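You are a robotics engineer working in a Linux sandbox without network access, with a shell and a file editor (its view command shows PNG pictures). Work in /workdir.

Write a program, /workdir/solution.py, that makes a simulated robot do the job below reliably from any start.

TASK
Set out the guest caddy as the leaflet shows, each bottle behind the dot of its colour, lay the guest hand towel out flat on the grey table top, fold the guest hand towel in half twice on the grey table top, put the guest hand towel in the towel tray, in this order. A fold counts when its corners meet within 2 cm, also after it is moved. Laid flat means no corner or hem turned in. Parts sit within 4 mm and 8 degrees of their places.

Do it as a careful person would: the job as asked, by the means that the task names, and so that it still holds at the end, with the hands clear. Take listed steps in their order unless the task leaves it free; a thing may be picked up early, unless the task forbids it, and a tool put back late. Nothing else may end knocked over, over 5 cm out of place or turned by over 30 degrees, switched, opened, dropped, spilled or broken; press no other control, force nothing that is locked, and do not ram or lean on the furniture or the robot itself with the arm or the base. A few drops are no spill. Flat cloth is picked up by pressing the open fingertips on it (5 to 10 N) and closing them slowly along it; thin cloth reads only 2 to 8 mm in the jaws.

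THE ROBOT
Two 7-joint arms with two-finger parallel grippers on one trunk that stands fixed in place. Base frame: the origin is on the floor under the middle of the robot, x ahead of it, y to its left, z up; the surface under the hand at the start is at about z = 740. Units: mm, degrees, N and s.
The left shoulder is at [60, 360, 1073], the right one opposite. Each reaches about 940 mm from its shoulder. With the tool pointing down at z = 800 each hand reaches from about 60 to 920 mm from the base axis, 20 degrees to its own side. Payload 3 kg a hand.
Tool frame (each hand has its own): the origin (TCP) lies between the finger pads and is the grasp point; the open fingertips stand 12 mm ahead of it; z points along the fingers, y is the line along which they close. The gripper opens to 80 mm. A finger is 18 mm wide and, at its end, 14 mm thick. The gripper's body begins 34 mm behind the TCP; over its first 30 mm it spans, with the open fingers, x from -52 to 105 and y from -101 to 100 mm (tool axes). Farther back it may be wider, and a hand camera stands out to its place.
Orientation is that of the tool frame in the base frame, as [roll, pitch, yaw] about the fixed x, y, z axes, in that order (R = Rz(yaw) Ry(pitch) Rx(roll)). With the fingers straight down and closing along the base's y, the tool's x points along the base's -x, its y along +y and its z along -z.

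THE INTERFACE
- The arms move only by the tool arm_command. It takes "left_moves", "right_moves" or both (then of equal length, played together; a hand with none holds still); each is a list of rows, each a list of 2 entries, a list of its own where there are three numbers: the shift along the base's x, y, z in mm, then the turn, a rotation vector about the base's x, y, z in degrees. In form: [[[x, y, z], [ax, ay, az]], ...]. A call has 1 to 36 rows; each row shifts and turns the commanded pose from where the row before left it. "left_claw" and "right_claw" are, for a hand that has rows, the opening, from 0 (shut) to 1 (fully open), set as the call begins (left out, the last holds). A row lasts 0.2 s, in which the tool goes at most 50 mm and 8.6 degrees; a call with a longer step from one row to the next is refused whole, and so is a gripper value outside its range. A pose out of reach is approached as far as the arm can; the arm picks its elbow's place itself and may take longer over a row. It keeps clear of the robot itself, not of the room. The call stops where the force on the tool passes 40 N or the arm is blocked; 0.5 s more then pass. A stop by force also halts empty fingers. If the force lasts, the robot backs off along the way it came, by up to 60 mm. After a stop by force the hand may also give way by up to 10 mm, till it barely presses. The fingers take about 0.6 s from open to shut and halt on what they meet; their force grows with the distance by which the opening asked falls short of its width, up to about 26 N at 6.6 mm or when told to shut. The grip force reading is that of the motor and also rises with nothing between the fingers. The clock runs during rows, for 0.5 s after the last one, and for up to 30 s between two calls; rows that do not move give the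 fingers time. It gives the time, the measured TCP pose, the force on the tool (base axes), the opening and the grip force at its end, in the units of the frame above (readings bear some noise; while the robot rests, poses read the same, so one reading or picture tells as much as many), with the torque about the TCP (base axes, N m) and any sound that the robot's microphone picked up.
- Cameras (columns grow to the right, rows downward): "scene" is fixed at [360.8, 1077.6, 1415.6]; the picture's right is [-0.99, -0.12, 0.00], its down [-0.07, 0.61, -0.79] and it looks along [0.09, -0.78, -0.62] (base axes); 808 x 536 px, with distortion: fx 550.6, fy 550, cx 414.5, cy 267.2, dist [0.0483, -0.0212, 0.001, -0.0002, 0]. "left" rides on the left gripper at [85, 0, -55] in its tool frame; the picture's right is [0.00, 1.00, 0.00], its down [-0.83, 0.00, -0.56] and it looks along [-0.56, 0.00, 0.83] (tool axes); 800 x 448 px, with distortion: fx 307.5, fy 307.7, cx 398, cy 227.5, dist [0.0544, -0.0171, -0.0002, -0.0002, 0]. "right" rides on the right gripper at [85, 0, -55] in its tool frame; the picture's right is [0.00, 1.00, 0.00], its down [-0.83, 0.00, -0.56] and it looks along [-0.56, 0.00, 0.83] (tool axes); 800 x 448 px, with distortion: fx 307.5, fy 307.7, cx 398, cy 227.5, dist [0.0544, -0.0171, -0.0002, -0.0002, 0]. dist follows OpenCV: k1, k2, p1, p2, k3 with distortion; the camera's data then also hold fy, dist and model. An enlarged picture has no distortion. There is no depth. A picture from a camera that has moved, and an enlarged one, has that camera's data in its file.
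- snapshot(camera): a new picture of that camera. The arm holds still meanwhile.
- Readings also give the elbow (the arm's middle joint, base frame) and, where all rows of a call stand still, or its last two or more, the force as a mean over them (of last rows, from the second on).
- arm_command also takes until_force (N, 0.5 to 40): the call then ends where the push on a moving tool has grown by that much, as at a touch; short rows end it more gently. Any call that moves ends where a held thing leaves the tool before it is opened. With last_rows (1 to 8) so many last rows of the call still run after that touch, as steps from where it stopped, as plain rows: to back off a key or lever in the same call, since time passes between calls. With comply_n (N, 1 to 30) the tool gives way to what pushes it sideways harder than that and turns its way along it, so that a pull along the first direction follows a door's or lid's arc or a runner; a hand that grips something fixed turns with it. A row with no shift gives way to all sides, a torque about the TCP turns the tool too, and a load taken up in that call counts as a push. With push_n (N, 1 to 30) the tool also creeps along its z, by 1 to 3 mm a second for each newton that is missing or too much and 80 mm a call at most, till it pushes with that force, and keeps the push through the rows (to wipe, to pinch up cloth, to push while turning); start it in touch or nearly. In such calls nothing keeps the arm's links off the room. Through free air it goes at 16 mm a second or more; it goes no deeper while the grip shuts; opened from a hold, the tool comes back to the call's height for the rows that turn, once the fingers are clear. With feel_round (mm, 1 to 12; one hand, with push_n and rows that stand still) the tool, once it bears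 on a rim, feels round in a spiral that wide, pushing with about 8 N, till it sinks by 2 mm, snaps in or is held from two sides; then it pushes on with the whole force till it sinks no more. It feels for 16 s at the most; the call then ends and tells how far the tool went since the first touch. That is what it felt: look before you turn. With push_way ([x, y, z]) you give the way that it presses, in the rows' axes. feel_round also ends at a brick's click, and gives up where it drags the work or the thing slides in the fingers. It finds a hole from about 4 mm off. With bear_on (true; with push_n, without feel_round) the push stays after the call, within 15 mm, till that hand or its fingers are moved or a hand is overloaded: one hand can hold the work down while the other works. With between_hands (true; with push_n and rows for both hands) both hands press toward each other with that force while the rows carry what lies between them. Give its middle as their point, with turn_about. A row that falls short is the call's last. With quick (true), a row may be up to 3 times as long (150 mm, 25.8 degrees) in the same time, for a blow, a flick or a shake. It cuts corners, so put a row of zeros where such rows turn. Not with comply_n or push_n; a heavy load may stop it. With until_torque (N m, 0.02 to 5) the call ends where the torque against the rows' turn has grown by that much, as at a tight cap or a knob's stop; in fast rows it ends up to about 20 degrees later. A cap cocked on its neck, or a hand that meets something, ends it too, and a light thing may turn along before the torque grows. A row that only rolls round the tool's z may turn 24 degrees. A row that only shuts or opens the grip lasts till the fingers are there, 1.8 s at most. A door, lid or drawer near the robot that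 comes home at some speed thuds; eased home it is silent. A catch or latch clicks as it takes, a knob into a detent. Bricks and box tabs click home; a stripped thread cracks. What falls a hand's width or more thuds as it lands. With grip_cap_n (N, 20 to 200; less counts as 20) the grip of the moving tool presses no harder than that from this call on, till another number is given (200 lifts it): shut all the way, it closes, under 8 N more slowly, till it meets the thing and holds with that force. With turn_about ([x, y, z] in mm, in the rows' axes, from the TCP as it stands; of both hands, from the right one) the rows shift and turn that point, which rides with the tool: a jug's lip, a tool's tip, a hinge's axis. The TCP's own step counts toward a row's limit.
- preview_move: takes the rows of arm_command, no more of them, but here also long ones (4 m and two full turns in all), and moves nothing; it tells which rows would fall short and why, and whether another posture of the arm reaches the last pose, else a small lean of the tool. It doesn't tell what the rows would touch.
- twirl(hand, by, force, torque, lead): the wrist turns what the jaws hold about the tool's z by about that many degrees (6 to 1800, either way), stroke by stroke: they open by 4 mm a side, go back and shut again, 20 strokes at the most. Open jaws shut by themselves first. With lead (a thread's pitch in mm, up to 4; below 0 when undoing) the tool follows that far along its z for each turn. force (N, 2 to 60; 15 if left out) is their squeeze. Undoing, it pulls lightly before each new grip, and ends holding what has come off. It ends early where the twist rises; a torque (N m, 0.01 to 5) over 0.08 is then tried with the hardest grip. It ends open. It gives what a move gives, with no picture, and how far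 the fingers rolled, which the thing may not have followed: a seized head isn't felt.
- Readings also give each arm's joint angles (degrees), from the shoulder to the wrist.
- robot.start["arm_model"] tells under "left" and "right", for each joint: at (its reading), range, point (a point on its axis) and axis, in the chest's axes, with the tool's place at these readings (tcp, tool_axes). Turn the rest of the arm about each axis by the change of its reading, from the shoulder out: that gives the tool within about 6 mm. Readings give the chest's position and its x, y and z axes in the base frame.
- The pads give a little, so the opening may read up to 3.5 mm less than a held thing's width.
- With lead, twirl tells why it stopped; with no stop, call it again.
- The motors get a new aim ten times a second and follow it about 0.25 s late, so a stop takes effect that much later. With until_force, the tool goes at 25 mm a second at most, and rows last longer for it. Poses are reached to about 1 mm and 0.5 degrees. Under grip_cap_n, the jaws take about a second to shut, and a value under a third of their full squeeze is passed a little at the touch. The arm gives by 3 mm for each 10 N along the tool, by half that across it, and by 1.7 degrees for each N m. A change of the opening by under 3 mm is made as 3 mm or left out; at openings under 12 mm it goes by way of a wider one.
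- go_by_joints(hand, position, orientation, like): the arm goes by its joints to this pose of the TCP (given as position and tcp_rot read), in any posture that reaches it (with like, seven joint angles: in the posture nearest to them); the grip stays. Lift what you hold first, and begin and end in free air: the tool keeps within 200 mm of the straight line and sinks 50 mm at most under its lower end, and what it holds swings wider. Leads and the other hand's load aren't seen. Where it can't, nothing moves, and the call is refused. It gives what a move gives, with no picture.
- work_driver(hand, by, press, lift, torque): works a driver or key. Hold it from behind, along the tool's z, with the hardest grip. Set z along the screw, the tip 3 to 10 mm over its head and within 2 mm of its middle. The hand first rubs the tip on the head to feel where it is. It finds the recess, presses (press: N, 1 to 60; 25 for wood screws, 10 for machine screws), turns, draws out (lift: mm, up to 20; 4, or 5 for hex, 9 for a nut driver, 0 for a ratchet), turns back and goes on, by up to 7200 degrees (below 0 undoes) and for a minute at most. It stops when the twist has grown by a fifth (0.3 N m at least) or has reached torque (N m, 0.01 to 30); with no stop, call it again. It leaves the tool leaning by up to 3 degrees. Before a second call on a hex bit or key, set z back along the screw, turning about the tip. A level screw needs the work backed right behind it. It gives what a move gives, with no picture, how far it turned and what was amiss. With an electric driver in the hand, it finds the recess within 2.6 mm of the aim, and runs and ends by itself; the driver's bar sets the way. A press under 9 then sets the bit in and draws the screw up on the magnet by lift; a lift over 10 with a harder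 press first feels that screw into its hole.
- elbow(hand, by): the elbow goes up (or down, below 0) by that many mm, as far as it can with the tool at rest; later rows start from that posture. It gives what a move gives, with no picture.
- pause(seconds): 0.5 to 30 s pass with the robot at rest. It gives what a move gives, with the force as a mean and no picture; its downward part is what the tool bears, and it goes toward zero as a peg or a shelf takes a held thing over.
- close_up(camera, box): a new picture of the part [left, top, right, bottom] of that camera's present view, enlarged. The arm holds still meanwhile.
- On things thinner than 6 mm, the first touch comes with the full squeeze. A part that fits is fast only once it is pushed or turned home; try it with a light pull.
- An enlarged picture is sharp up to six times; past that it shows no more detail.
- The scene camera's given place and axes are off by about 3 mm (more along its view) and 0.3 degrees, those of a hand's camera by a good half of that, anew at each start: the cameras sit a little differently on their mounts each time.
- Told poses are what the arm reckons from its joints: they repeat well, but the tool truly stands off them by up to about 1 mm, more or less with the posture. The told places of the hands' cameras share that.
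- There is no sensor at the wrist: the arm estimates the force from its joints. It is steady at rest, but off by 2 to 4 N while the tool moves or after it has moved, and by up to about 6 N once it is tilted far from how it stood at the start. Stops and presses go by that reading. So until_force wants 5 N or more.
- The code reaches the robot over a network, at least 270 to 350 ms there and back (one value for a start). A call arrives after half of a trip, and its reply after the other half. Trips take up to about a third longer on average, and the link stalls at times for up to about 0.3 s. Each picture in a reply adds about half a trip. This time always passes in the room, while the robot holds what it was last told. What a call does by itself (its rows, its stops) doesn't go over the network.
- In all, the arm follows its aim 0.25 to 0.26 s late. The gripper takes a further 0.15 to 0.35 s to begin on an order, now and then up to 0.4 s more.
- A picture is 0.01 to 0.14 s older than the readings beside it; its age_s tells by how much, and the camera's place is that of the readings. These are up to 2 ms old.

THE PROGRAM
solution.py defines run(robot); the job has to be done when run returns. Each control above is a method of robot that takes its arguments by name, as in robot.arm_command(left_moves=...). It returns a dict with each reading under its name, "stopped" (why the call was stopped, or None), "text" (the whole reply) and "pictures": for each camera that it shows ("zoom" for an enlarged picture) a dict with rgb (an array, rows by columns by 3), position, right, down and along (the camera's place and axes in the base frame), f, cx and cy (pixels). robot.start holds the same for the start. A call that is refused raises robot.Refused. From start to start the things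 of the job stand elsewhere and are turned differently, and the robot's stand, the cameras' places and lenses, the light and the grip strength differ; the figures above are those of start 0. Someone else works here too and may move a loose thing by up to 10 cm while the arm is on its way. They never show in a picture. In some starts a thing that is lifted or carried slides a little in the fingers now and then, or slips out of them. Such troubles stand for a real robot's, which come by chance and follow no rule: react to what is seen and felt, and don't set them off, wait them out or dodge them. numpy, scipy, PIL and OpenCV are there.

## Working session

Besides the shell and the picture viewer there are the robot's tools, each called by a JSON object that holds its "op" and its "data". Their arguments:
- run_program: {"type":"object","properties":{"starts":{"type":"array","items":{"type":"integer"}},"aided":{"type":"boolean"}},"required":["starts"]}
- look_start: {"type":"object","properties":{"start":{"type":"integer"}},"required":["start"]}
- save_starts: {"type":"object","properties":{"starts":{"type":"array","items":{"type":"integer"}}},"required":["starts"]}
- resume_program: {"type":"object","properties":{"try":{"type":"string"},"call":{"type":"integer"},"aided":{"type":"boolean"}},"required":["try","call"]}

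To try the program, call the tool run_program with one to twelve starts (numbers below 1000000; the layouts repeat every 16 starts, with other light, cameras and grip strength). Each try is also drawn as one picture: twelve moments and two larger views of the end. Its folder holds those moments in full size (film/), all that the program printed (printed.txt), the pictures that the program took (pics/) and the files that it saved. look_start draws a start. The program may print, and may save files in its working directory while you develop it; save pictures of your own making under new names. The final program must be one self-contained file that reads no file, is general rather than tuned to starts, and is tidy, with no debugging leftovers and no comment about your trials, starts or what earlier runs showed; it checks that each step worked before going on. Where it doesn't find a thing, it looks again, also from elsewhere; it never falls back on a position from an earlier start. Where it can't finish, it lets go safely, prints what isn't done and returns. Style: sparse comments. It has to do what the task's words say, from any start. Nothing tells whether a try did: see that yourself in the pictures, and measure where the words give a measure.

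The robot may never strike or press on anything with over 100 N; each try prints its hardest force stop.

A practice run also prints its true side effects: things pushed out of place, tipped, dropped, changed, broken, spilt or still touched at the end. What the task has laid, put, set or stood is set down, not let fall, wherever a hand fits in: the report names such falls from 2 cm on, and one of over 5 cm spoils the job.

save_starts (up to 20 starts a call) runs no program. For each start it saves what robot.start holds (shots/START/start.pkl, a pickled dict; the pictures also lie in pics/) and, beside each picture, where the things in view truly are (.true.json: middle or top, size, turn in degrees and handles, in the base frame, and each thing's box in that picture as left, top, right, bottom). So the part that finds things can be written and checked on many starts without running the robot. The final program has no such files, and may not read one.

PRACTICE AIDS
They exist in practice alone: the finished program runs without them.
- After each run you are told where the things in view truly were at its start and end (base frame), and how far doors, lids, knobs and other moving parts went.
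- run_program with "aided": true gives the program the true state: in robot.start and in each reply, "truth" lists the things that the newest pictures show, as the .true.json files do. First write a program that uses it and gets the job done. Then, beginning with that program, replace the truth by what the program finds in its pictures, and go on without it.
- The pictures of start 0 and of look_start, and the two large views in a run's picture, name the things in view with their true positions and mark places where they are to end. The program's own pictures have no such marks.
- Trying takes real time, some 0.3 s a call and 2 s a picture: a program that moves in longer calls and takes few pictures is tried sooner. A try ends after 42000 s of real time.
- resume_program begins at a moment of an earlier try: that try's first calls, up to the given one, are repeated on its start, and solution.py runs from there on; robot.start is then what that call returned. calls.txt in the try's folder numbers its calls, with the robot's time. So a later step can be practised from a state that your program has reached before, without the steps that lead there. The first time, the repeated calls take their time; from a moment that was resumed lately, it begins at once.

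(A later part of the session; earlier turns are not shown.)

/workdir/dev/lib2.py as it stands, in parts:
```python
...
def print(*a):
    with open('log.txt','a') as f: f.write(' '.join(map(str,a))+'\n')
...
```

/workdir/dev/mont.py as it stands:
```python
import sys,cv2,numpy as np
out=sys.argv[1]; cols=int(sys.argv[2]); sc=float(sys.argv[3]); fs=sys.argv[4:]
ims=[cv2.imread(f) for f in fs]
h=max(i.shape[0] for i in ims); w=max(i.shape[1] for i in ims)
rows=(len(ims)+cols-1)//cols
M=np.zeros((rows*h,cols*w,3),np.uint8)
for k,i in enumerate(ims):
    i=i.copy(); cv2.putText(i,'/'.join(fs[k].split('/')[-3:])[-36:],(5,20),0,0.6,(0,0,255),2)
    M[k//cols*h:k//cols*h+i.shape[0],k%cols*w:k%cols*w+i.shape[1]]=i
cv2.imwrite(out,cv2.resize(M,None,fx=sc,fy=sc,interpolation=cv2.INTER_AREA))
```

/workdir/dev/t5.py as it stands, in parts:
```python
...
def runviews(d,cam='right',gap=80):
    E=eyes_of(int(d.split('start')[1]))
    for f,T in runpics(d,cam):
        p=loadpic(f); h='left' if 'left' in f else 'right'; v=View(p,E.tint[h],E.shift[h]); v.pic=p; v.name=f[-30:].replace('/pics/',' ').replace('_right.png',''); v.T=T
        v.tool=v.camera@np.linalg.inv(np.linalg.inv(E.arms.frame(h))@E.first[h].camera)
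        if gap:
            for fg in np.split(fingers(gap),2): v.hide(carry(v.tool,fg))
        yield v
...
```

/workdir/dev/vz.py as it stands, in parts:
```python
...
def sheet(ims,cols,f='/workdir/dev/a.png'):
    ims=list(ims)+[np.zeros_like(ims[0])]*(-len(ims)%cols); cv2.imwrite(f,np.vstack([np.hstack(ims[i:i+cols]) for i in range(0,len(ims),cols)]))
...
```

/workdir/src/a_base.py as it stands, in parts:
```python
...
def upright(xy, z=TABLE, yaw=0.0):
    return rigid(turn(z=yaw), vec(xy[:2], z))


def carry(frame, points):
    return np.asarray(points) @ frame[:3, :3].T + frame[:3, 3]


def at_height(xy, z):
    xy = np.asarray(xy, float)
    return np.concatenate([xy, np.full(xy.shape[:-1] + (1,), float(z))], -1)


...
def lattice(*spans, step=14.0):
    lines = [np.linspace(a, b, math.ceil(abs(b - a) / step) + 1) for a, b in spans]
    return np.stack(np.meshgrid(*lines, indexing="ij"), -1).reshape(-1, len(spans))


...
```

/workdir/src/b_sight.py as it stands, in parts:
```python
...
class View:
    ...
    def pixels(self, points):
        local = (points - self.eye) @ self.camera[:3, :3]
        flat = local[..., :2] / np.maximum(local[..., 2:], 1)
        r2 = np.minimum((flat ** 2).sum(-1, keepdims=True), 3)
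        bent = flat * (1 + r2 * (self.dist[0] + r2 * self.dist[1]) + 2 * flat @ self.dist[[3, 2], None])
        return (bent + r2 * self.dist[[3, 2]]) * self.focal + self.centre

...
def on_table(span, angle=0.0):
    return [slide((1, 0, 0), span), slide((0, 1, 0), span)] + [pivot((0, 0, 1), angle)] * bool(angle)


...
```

View /workdir/dev/a.png

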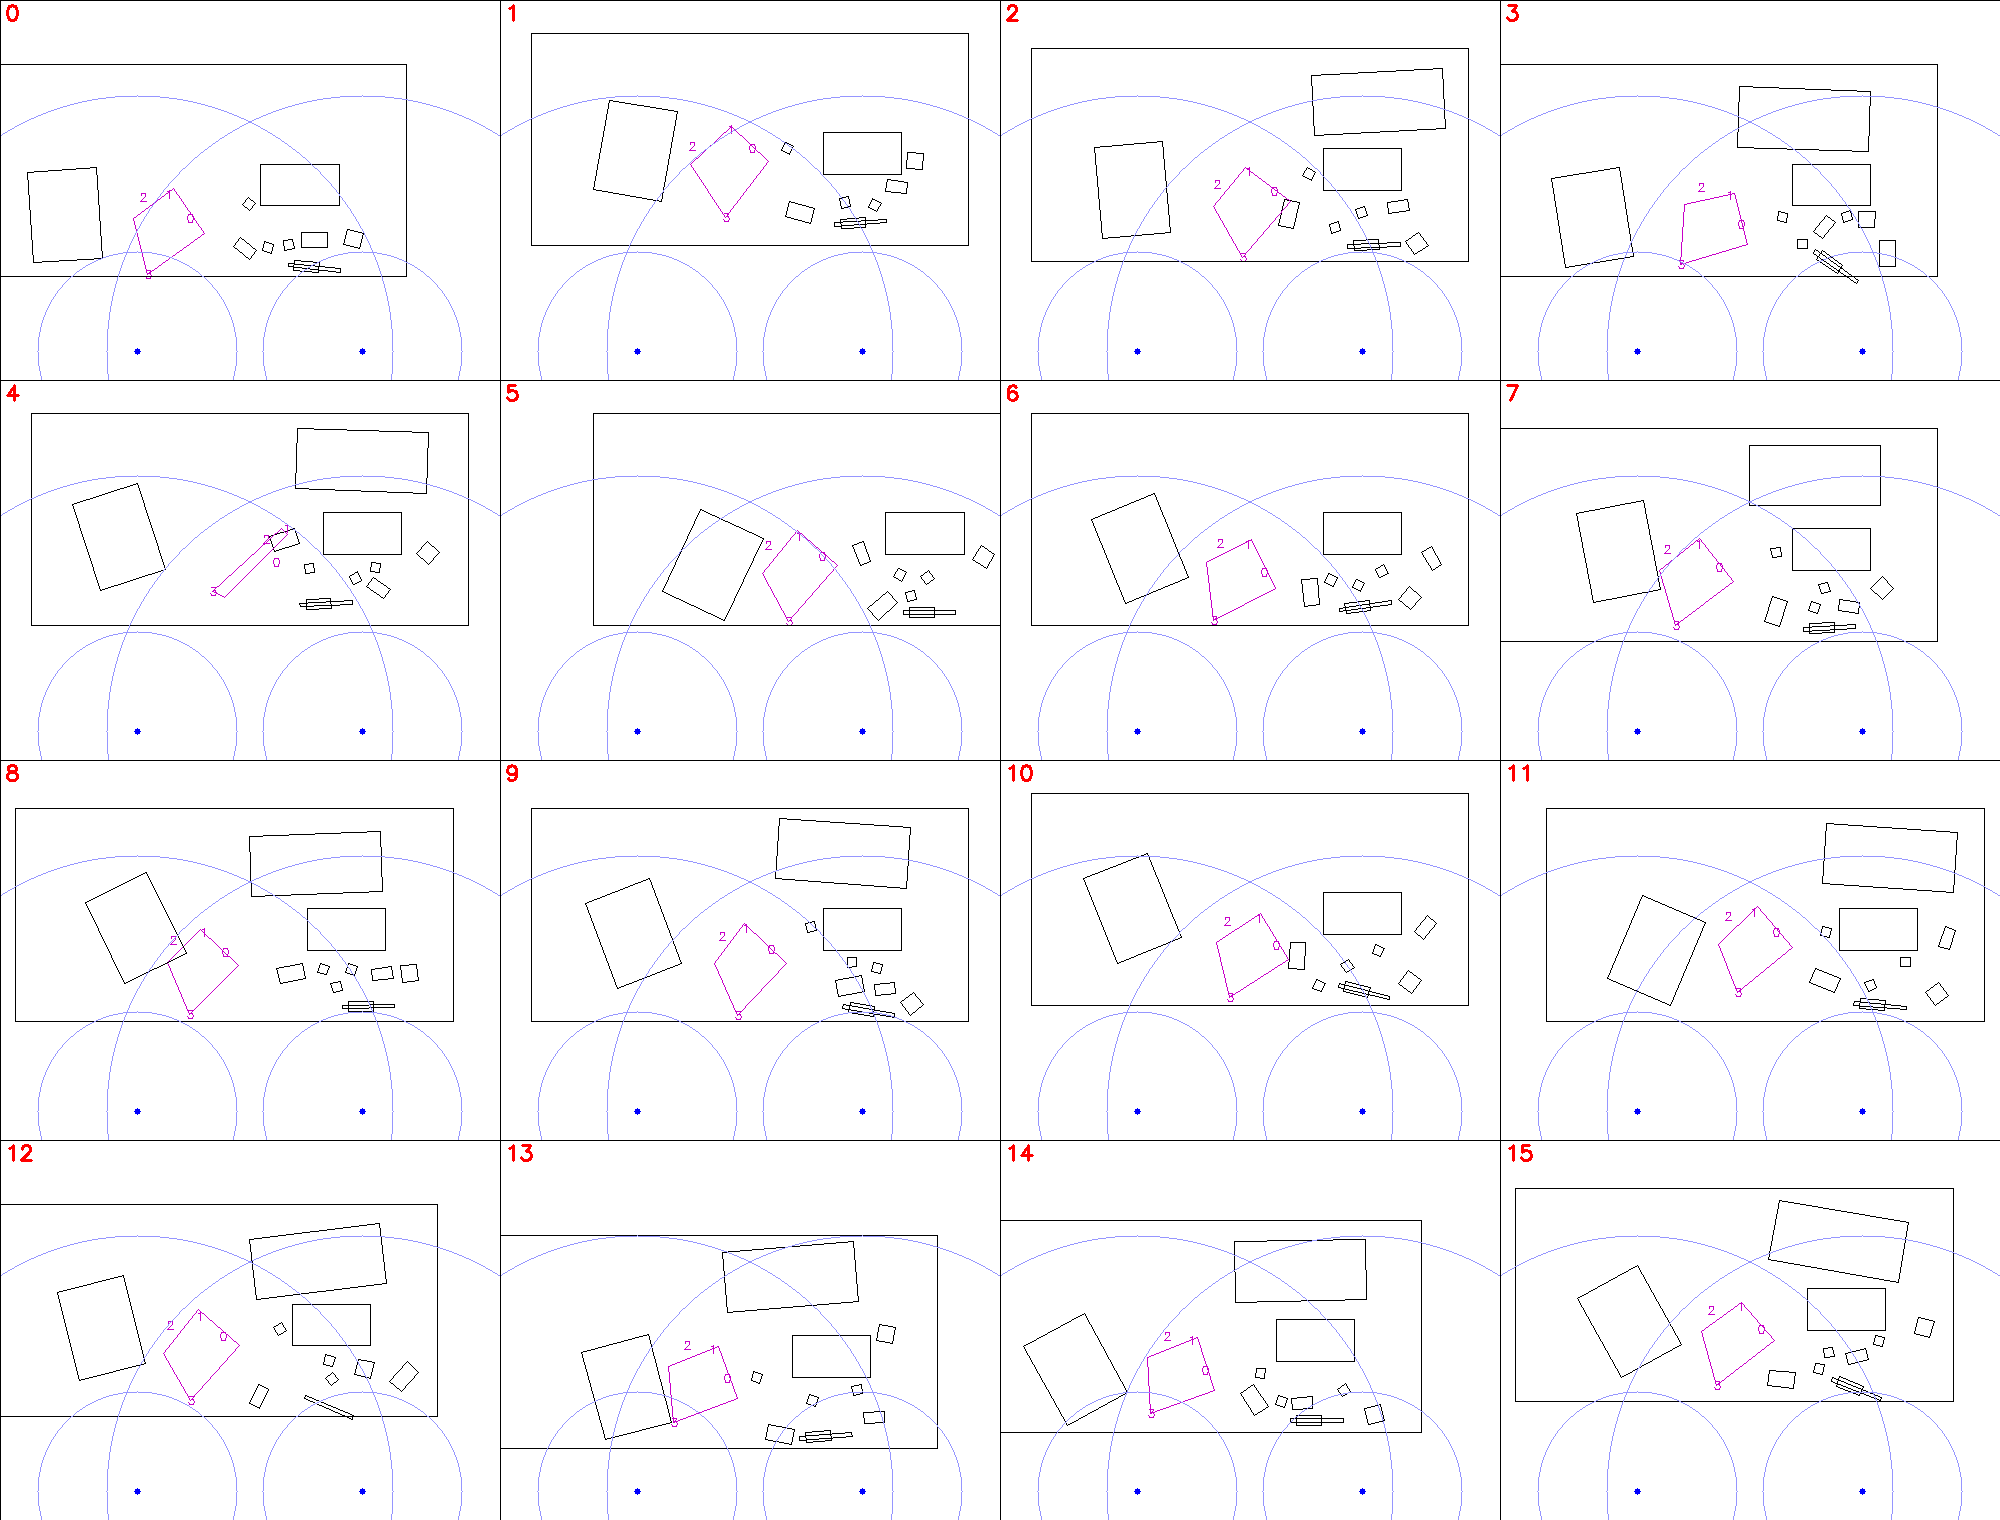

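```bash
cd /workdir; python dev/mont.py dev/b.png 2 1.0 runs/014_start0/pics/002_right.png runs/014_start0/pics/003_left.png runs/014_start3/pics/002_right.png runs/014_start4/pics/002_right.png runs/014_start0/pics/000_right.png runs/014_start0/pics/000_left.png 2>&1 | tail -1; python dev/t5.py 2>&1 | tail -30
```

```text
/014_start0 002 caddy 0.76/0.91 1.5 leaf 0.28/0.50 137.5 caddy 0.74/0.93 1.7 leaf 0.86/0.46 2.7 edge 0.71/0.81 -9.6 1.4 [ 0.  0. -0.]
    green  0.66/1.00 2.1(0.30/1.00) | yellow 0.80/1.00 2.1(0.29/0.70) | pink b 0.71/1.00 2.1 | beaker 0.76/1.00 2.4 | toothb 0.72/1.00 2.1(0.44/1.00) 4s | soap d 0.79/1.00 2.3 | soap 0.75/1.00 3.1(0.31/0.67)
/014_start1 002 caddy 0.81/0.96 1.5 leaf 0.35/0.55 106.7 caddy 0.75/0.93 1.7 leaf 0.68/0.49 48.6 edge 0.86/1.00 -10.1 1.5 [-0.  0. -0.]
    green  0.72/1.00 0.8 | yellow 0.79/1.00 1.3(0.32/0.65) | pink b 0.79/0.85 0.5(0.48/1.00) | beaker 0.79/1.00 1.5 | toothb 0.73/1.00 1.6(0.49/0.88) 4s | soap d 0.71/1.00 1.3 | soap 0.83/1.00 1.6
014_start12 002 caddy 0.73/0.71 2.8 leaf 0.34/0.53 14.4 caddy 0.65/0.91 3.4 leaf 0.85/0.55 1.2 edge 0.75/0.90 -12.8 1.7 [-0.  0.  0.]
    green  0.75/1.00 2.6 | yellow 0.77/1.00 3.3(0.28/0.65) | pink b 0.69/1.00 2.1(0.48/1.00) | beaker 0.77/1.00 3.1(0.20/0.12) | toothb 0.66/1.00 3.8(0.46/1.00) 4s | soap d 0.52/1.00 3.3 | soap 0.76/1.00 4.2(0.14/0.73)
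Traceback (most recent call last):
  File "/workdir/dev/t5.py", line 25, in <module>
    r=search(LEAFLET,w,C[:2,3]+lattice((80,260),(-200,200),step=8),TABLE,[turn(z=a) for a in range(-16,17,2)],on_table(10,2)); t=v.T['caddy leaflet']
                                                                                                                                 ~~~^^^^^^^^^^^^^^^^^
KeyError: 'caddy leaflet'
```

View /workdir/dev/b.png

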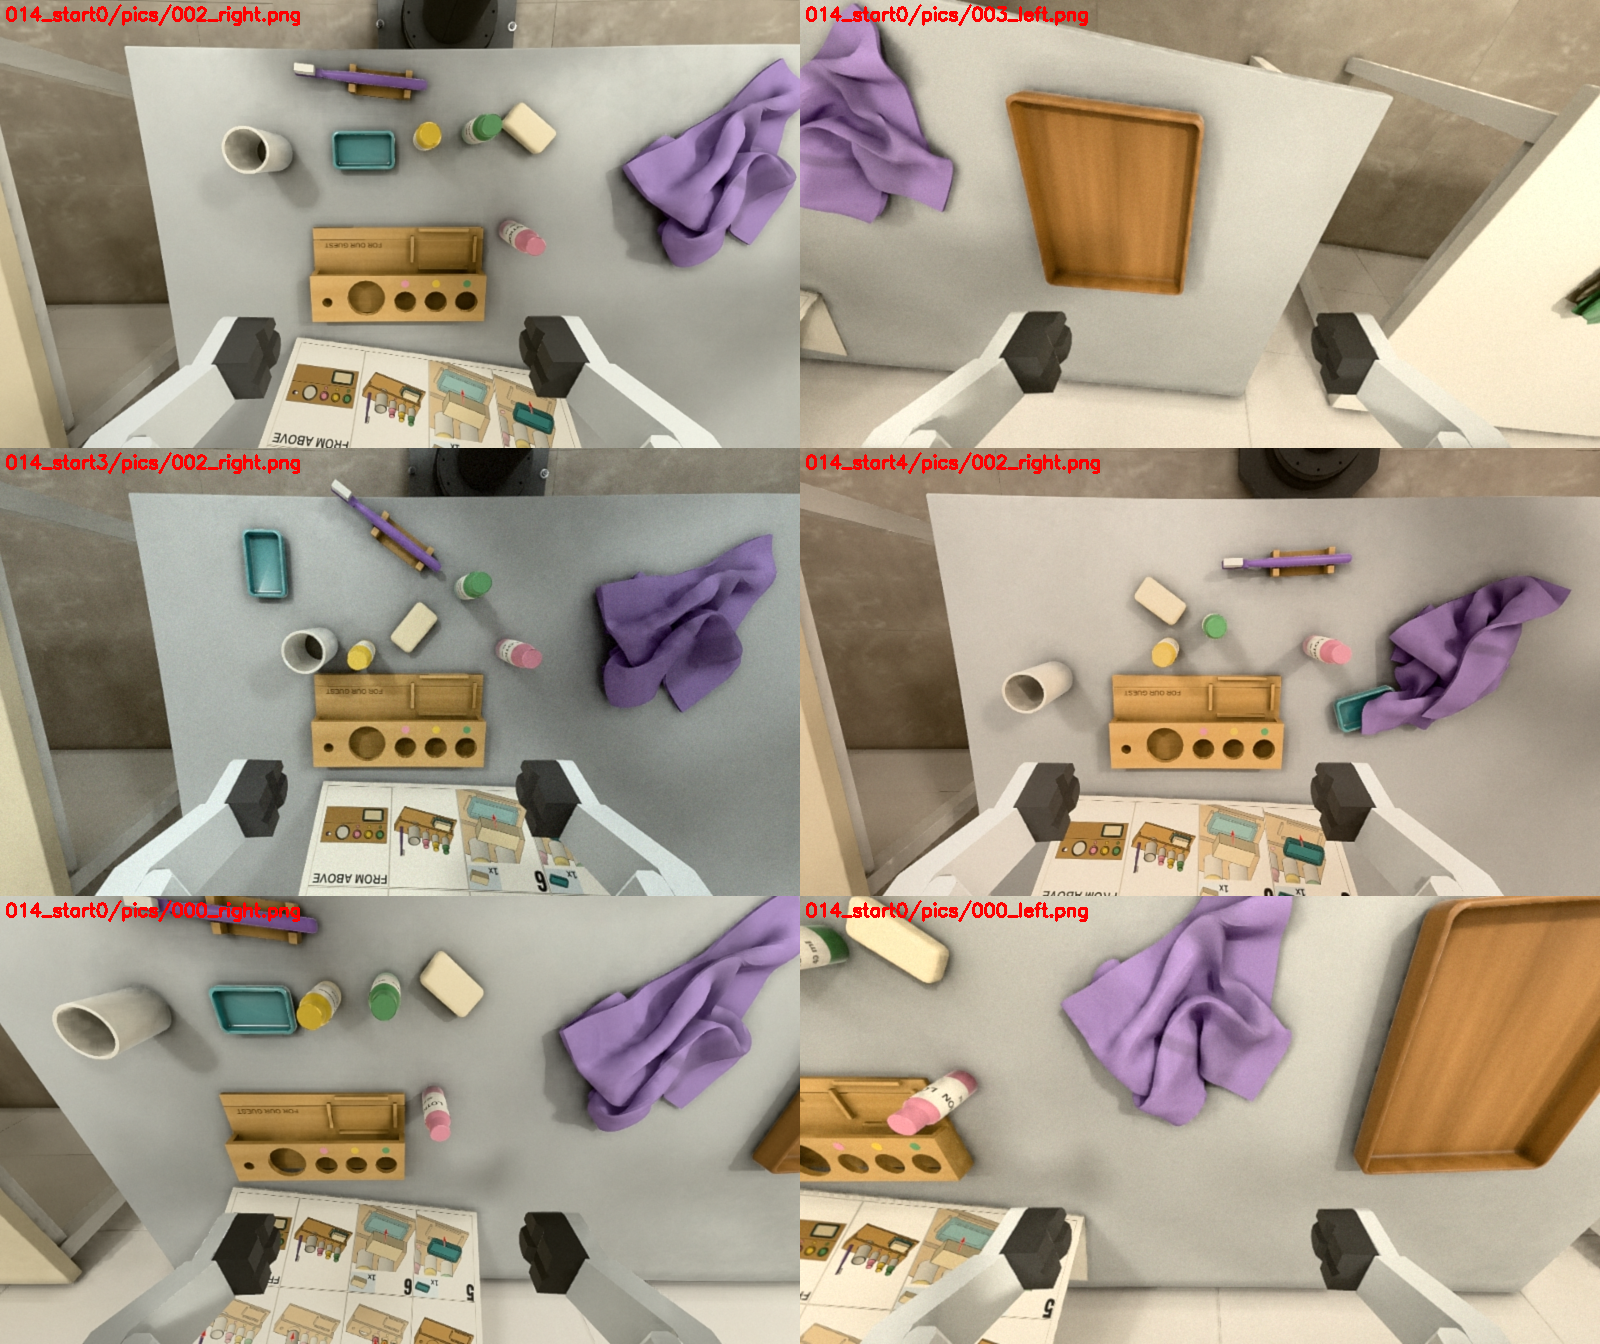

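```bash
cd /workdir; grep -v PREVIEW runs/014_start2/log.txt | cut -c1-190 | head -50; ls runs/014_start2/pics/*right.png | xargs -n1 basename | tr '\n' ' '; ls runs/014_start9/pics/*right.png | xargs -n1 basename | tr '\n' ' '
```

```text
caddy {'name': 'guest caddy', 'centre': [642.0, -360.0, 757.0], 'size': [250.0, 134.0, 34.0], 'yaw': -90.0, 'tilt': 0, 'foot_top_z': [740.0, 774.0]} {'name': 'caddy leaflet', 'centre': [857.
calib [ 684.2 -398.4  932.7  -60.   -10.    17.3] 0.0 0.0
calib [ 713.9 -341.1  929.2   20.   -22.6   -8.2] 9.2061036834628 0.0
calib [ 646.8 -318.4  932.7  110.     6.8  -18.8] 0.0 0.0
brush grip 120
PLAN guest shampoo bottle right 0.1 [ 456. -272.  808.  105.    0.    0.] [ 678.5 -262.   814.   105.     0.     0. ]
 grip 31.4 29.3 18.9 [-0.2  0.3 -0.6 -0.3  0.1  0.1]
 over 39.8 29.3 [ 0.4  0.   0.2 -0.3  0.4  0. ] [0.5 0. ] [779.0, 872.0] 1 -71.0
  STOP 25 42.1 stopped in row 5 (right hand): the force on the tool changed by as much as was asked; the commanded pose now lies on the row's line, as far along as the tool go
 down 42.1 off [-2.3 -1.9] [-0.3 -0.1 28.3  0.2 -0.1  0.1] [1.3, -0.3, -0.3]
  STOP 26 47.2 stopped in row 2 (right hand): it sank and bears again, or is held from two sides; the commanded pose is now the measured one
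 feel 47.2 [ 0.9  0.9  2.1  0.1  0.2 -0.3] [1.7, -0.2, 1.0] t: 47.2 | left_position: [331.3, 679.6, 1080.5] | left_tcp_rot: [-179.9, 0.1, -170.1] | left_contact_force: [-0.3, 0.1, 1.4] | lef
 END 51.8 guest shampoo bottle [-1.5 -1. ] [748.0, 840.0] 0 -71.0 caddy [642.0, -360.0, 757.0] -90.0
PLAN guest conditioner bottle right 0.3 [ 504. -356.  808.   92.    0.    0.] [ 678.5 -306.   814.    90.     0.     0. ]
 grip 65.9 28.7 19.2 [ 0.2 -0.1  0.1  0.1  0.  -0.4]
 over 73.2 28.7 [ 0.2  0.1  0.3 -0.   0.1  0.1] [0.5 0. ] [780.0, 872.0] 1 -75.0
  STOP 45 76.9 stopped in row 11 (right hand): the force on the tool changed by as much as was asked; the commanded pose now lies on the row's line, as far along as the tool g
 down 76.9 off [-1.  -2.8] [ 0.2  0.8  2.1 -0.  -0.3 -0.2] [0.2, 0.7, 0.5]
 END 81.6 guest conditioner bottle [-1.5 -1. ] [748.0, 840.0] 0 -75.0 caddy [642.0, -360.0, 757.0] -90.0
PLAN guest lotion bottle right 0.0 [ 627. -190.  808.   90.    0.    0.] [ 678.5 -350.   814.    90.     0.     0. ]
 grip 95.1 29.3 18.5 [ 0.4 -0.2 -0.3  0.  -0.4  0.2]
 over 103.6 29.3 [-0.1  0.3  0.4  0.   0.1 -0.1] [0.5 0. ] [781.0, 873.0] 1 150.0
  STOP 65 106.2 stopped in row 5 (right hand): the force on the tool changed by as much as was asked; the commanded pose now lies on the row's line, as far along as the tool go
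 down 106.2 off [ 1.4 -0.5] [-0.4 -0.5 27.1  0.   0.1 -0.1] [0.7, 0.1, -1.1]
 feel 125.4 [-5.   1.4 -1.   1.3  0.4  0. ] [0.4, -8.1, 8.1] t: 125.4 | left_position: [331.2, 679.7, 1080.6] | left_tcp_rot: [-180.0, 0.1, -170.1] | left_contact_force: [-1.4, -0.1, 1.6] | 
 END 131.3 guest lotion bottle [-1.5 -1. ] [748.0, 840.0] 0 165.0 caddy [640.0, -362.0, 757.0] -90.0
PLAN guest beaker right 0.2 [ 405. -534.  812.   95.    0.    0.] [ 672. -406.  818.   90.    0.    0.]
 grip 145.8 51.9 18.7 [ 0.2  0.6  0.4  0.4 -0.2 -0.1]
 over 155.1 51.9 [ 0.1  0.8  0.1  0.  -0.1  0.1] [0. 0.] [780.0, 865.0] 0 -151.0
  STOP 87 158.8 stopped in row 11 (right hand): the force on the tool changed by as much as was asked; the commanded pose now lies on the row's line, as far along as the tool g
 down 158.8 off [0. 0.] [ 0.7 -0.2  2.3  0.  -0.1  0.2] [0.7, 0.6, 0.4]
 END 163.4 guest beaker [ 0. -1.] [748.0, 833.0] 0 -151.0 caddy [640.0, -362.0, 757.0] -90.0
PLAN guest toothbrush right 30.4 [ 400.3 -433.   758.    92.    -0.9   25. ] [ 678.2 -461.5  866.    90.     0.   -65. ]
 grip 178.5 9.0 22.7 [-0.7  0.4  0.   0.  -0.1 -0.3]
 over 188.8 9.0 [ 0.2  0.3  0.5  0.3  0.6 -0.3] [-0.2  3.5] [780.0, 948.0] 2 -75.0
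  STOP 107 192.8 stopped in row 11 (right hand): the force on the tool changed by as much as was asked; the commanded pose now lies on the row's line, as far along as the tool g
 down 192.8 off [0. 0.] [-0.2  0.7  2.3  0.  -0.1 -0. ] [3.4, 1.7, 2.0]
 END 197.5 guest toothbrush [-1.2  3.5] [748.0, 916.0] 1 -75.0 caddy [640.0, -362.0, 757.0] -90.0
PLAN guest soap dish right 43.6 [ 459.  -118.6  761.9   78.     2.1    9.8] [ 603.3 -253.2  767.9    0.    10.     0. ]
 grip 214.8 3.5 19.9 [ 0.7 -0.2  0.1  0.3 -0.2  0.2]
 over 224.6 3.5 [-0.1 -0.2  0.2 -0.1 -0.2  0.1] [-0.4  0.7] [765.0, 782.0] 1 90.0
  STOP 127 227.6 stopped in row 7 (right hand): the force on the tool changed by as much as was asked; the commanded pose now lies on the row's line, as far along as the tool go
 down 227.6 off [0. 0.] [ 0.6  0.3  8.2  0.3  0.1 -0. ] [1.1, 0.2, 0.9]
  STOP 128 232.4 stopped in row 2 (right hand): it sank and bears again, or is held from two sides; the commanded pose is now the measured one
 feel 232.4 [-1.9 -1.6  1.9  0.3  0.  -0.3] [1.6, -1.7, -0.2] t: 232.4 | left_position: [331.4, 679.6, 1080.4] | left_tcp_rot: [-179.9, 0.1, -170.1] | left_contact_force: [-1.1, -0.3, 1.6] |
 END 237.2 guest soap dish [-2.4 -1.3] [748.0, 764.0] 0 90.0 caddy [640.0, -362.0, 757.0] -90.0
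NOPLAN guest soap 0
000_right.png 002_right.png 006_right.png 008_right.png 011_right.png 014_right.png 029_right.png 037_right.png 041_right.png 055_right.png 061_right.png 065_right.png 080_right.png 089_right.png 093_right.png 107_right.png 113_right.png 116_right.png 130_right.png 136_right.png 139_right.png 153_right.png 160_right.png 162_right.png 000_right.png 002_right.png 006_right.png 008_right.png 011_right.png 014_right.png 029_right.png 037_right.png 041_right.png 054_right.png 060_right.png 064_right.png 075_right.png 081_right.png 085_right.png 100_right.png 106_right.png 109_right.png 120_right.png 128_right.png 132_right.png 145_right.png 152_right.png 155_right.png 
```

```bash
cd /workdir; grep -h "PLAN guest tooth" runs/014_start*/log.txt; d=runs/014_start9/pics; python dev/mont.py dev/b.png 3 0.8 $d/014_right.png $d/029_right.png $d/060_right.png $d/085_right.png $d/100_right.png $d/109_right.png $d/120_right.png $d/128_right.png $d/132_right.png $d/145_right.png $d/152_right.png $d/155_right.png
```

```text
NOPLAN guest toothbrush 0
PLAN guest toothbrush right 30.4 [ 473.5 -389.9  758.    94.    -1.7   24.9] [ 728.2 -461.5  866.    90.     0.   -65. ]
NOPLAN guest toothbrush 0
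NOPLAN guest toothbrush 0
NOPLAN guest toothbrush 0
NOPLAN guest toothbrush 0
PLAN guest toothbrush right 30.4 [ 400.3 -433.   758.    92.    -0.9   25. ] [ 678.2 -461.5  866.    90.     0.   -65. ]
NOPLAN guest toothbrush 0
PLAN guest toothbrush right 34.4 [ 469.9 -280.   758.    93.    -1.3   25. ] [ 728.2 -461.5  866.    90.     0.   -65. ]
PLAN guest toothbrush right 5.1 [ 439. -640.  758.   90.   -0.   15.] [ 728.2 -661.5  896.    90.     0.   -75. ]
PLAN guest toothbrush right 30.4 [ 465.  -404.6  758.    98.    -3.5   24.8] [ 728.2 -461.5  866.    90.     0.   -65. ]
PLAN guest toothbrush right 17.0 [ 368.5 -445.   758.    80.     4.3   24.6] [ 678.2 -461.5  896.    90.     0.   -65. ]
```

View /workdir/dev/b.png

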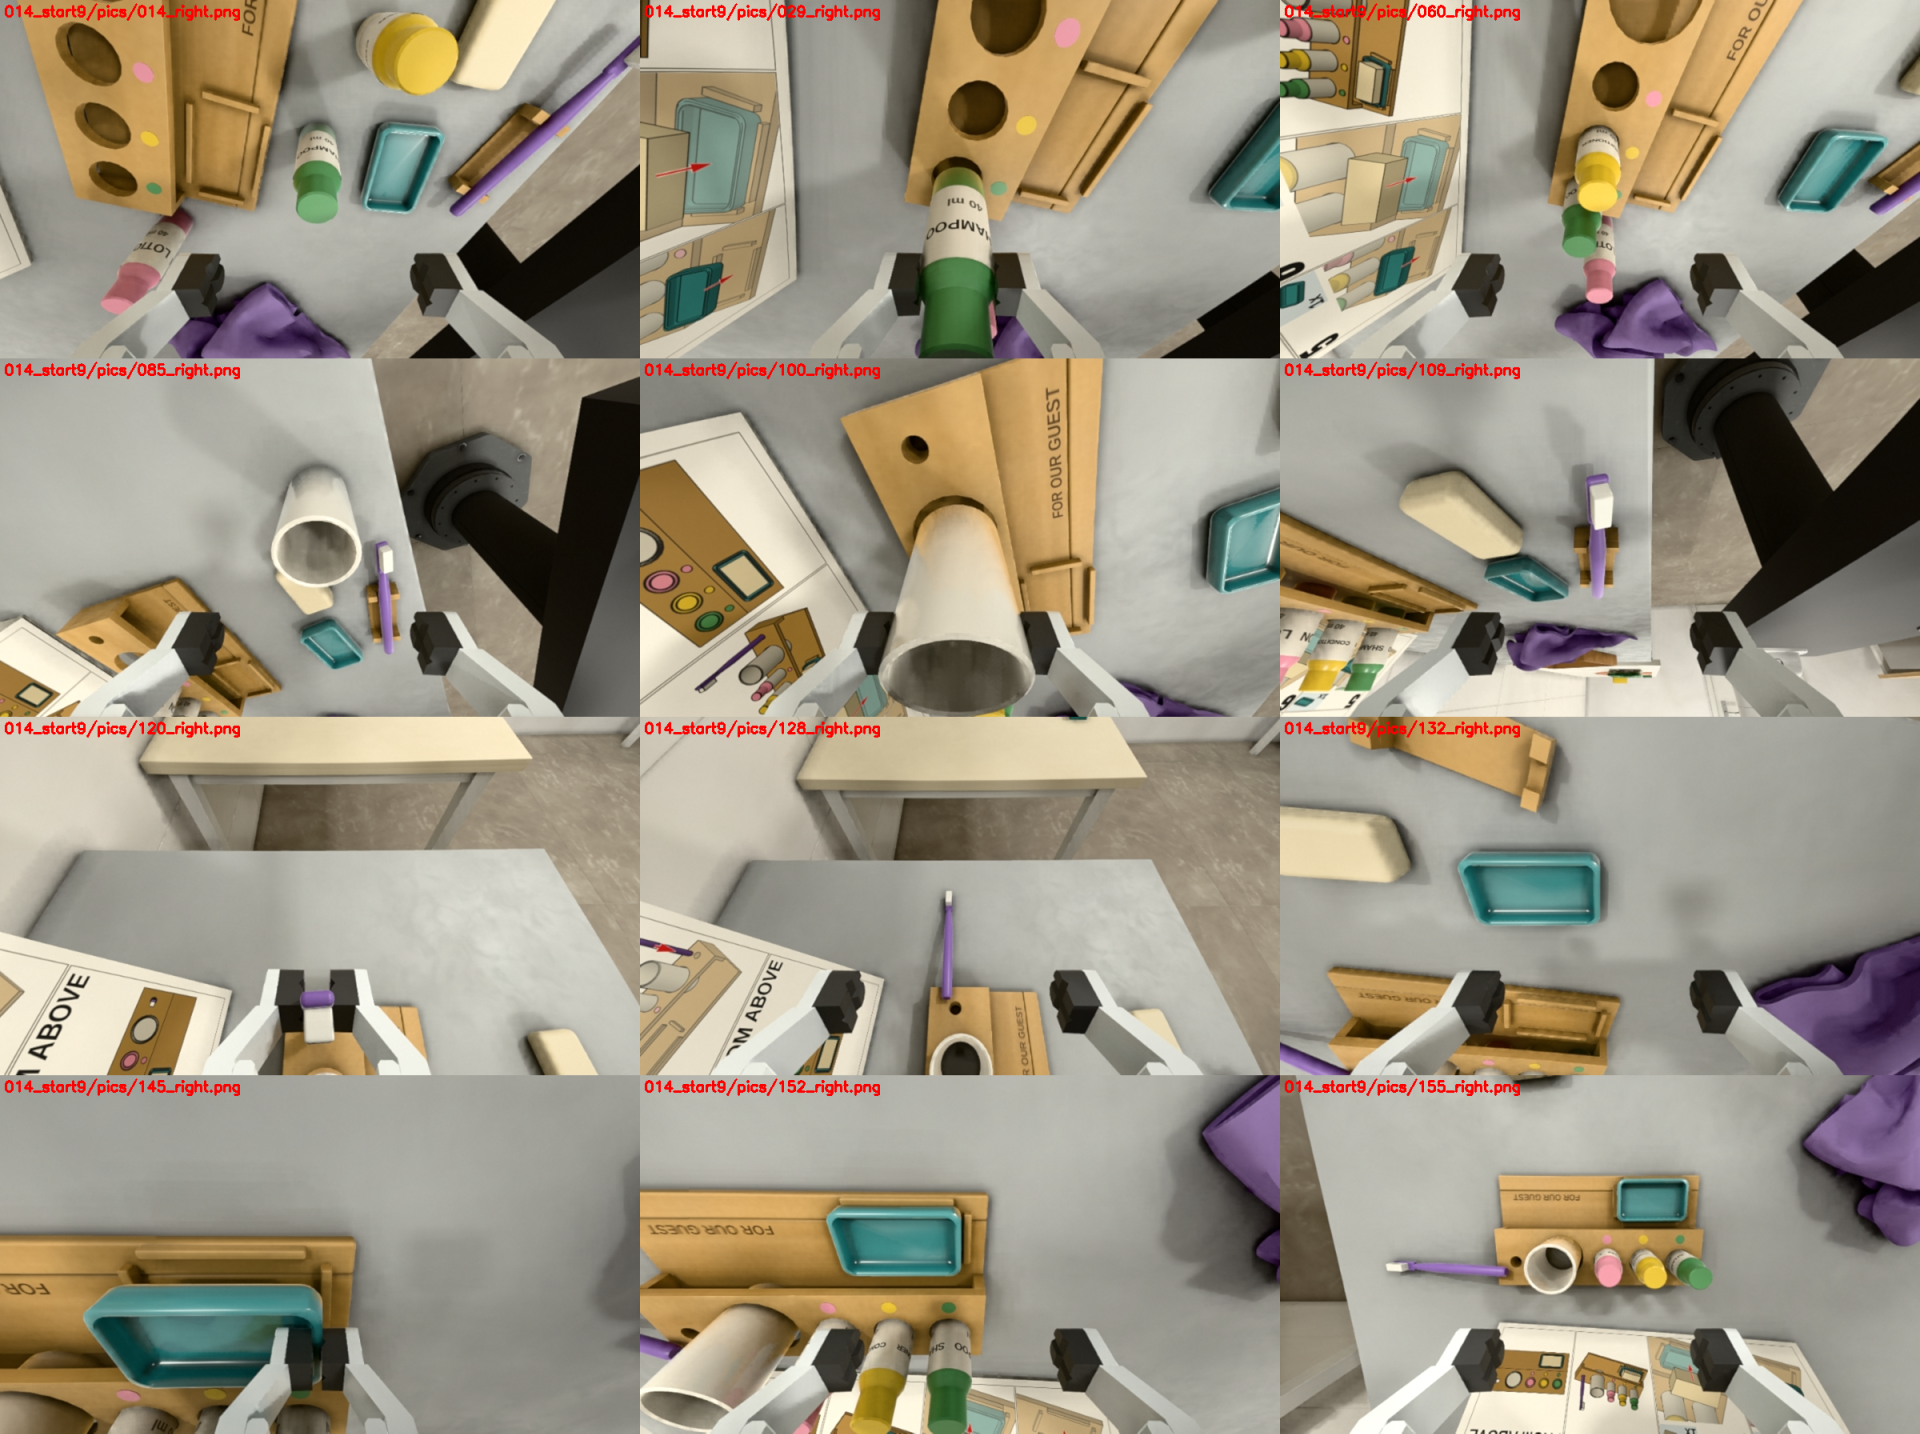

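```bash
cd /workdir; cat > dev/t6.py <<'E'
exec(open('/workdir/dev/t5.py').read().split("if __name__")[0])
ims=[]
for d in ('014_start9','014_start2'):
  vs=list(runviews('/workdir/runs/'+d))
  for v in vs[1:4]:
    C,s=fit(CADDY,upright(v.T['guest caddy']['centre']),[v],on_table(6,2)); print(v.name,s,C[:2,3])
    k=5; g=lattice((-75,5),(10,130),step=1/k); n=(80*k+1,120*k+1)
    px=v.pixels(carry(C,at_height(g,14))).reshape(*n,2).astype(np.float32)
    im=cv2.remap(v.pic['rgb'][:,:,::-1].copy(),px,None,cv2.INTER_CUBIC); im=cv2.convertScaleAbs(im,alpha=1.6,beta=-90)
    for x in(-36.6-25,-36.6+25): cv2.line(im,(0,int((x+75)*k)),(600,int((x+75)*k)),(255,0,0))
    for y in(66-42,66+42): cv2.line(im,(int((y-10)*k),0),(int((y-10)*k),400),(255,0,0))
    ims.append(im)
sheet(ims,3)
E
python dev/t6.py
```

```text
/014_start9 006 0.7626040694206909 [ 640.56 -360.1 ]
/014_start9 008 0.7056999278779963 [ 640.65 -360.46]
/014_start9 011 0.749124706528172 [ 641.5  -360.49]
/014_start2 006 0.7845111605119813 [ 641.15 -359.09]
/014_start2 008 0.7851896445040836 [ 640.87 -360.12]
/014_start2 011 0.7802920918937847 [ 642.21 -360.69]
```

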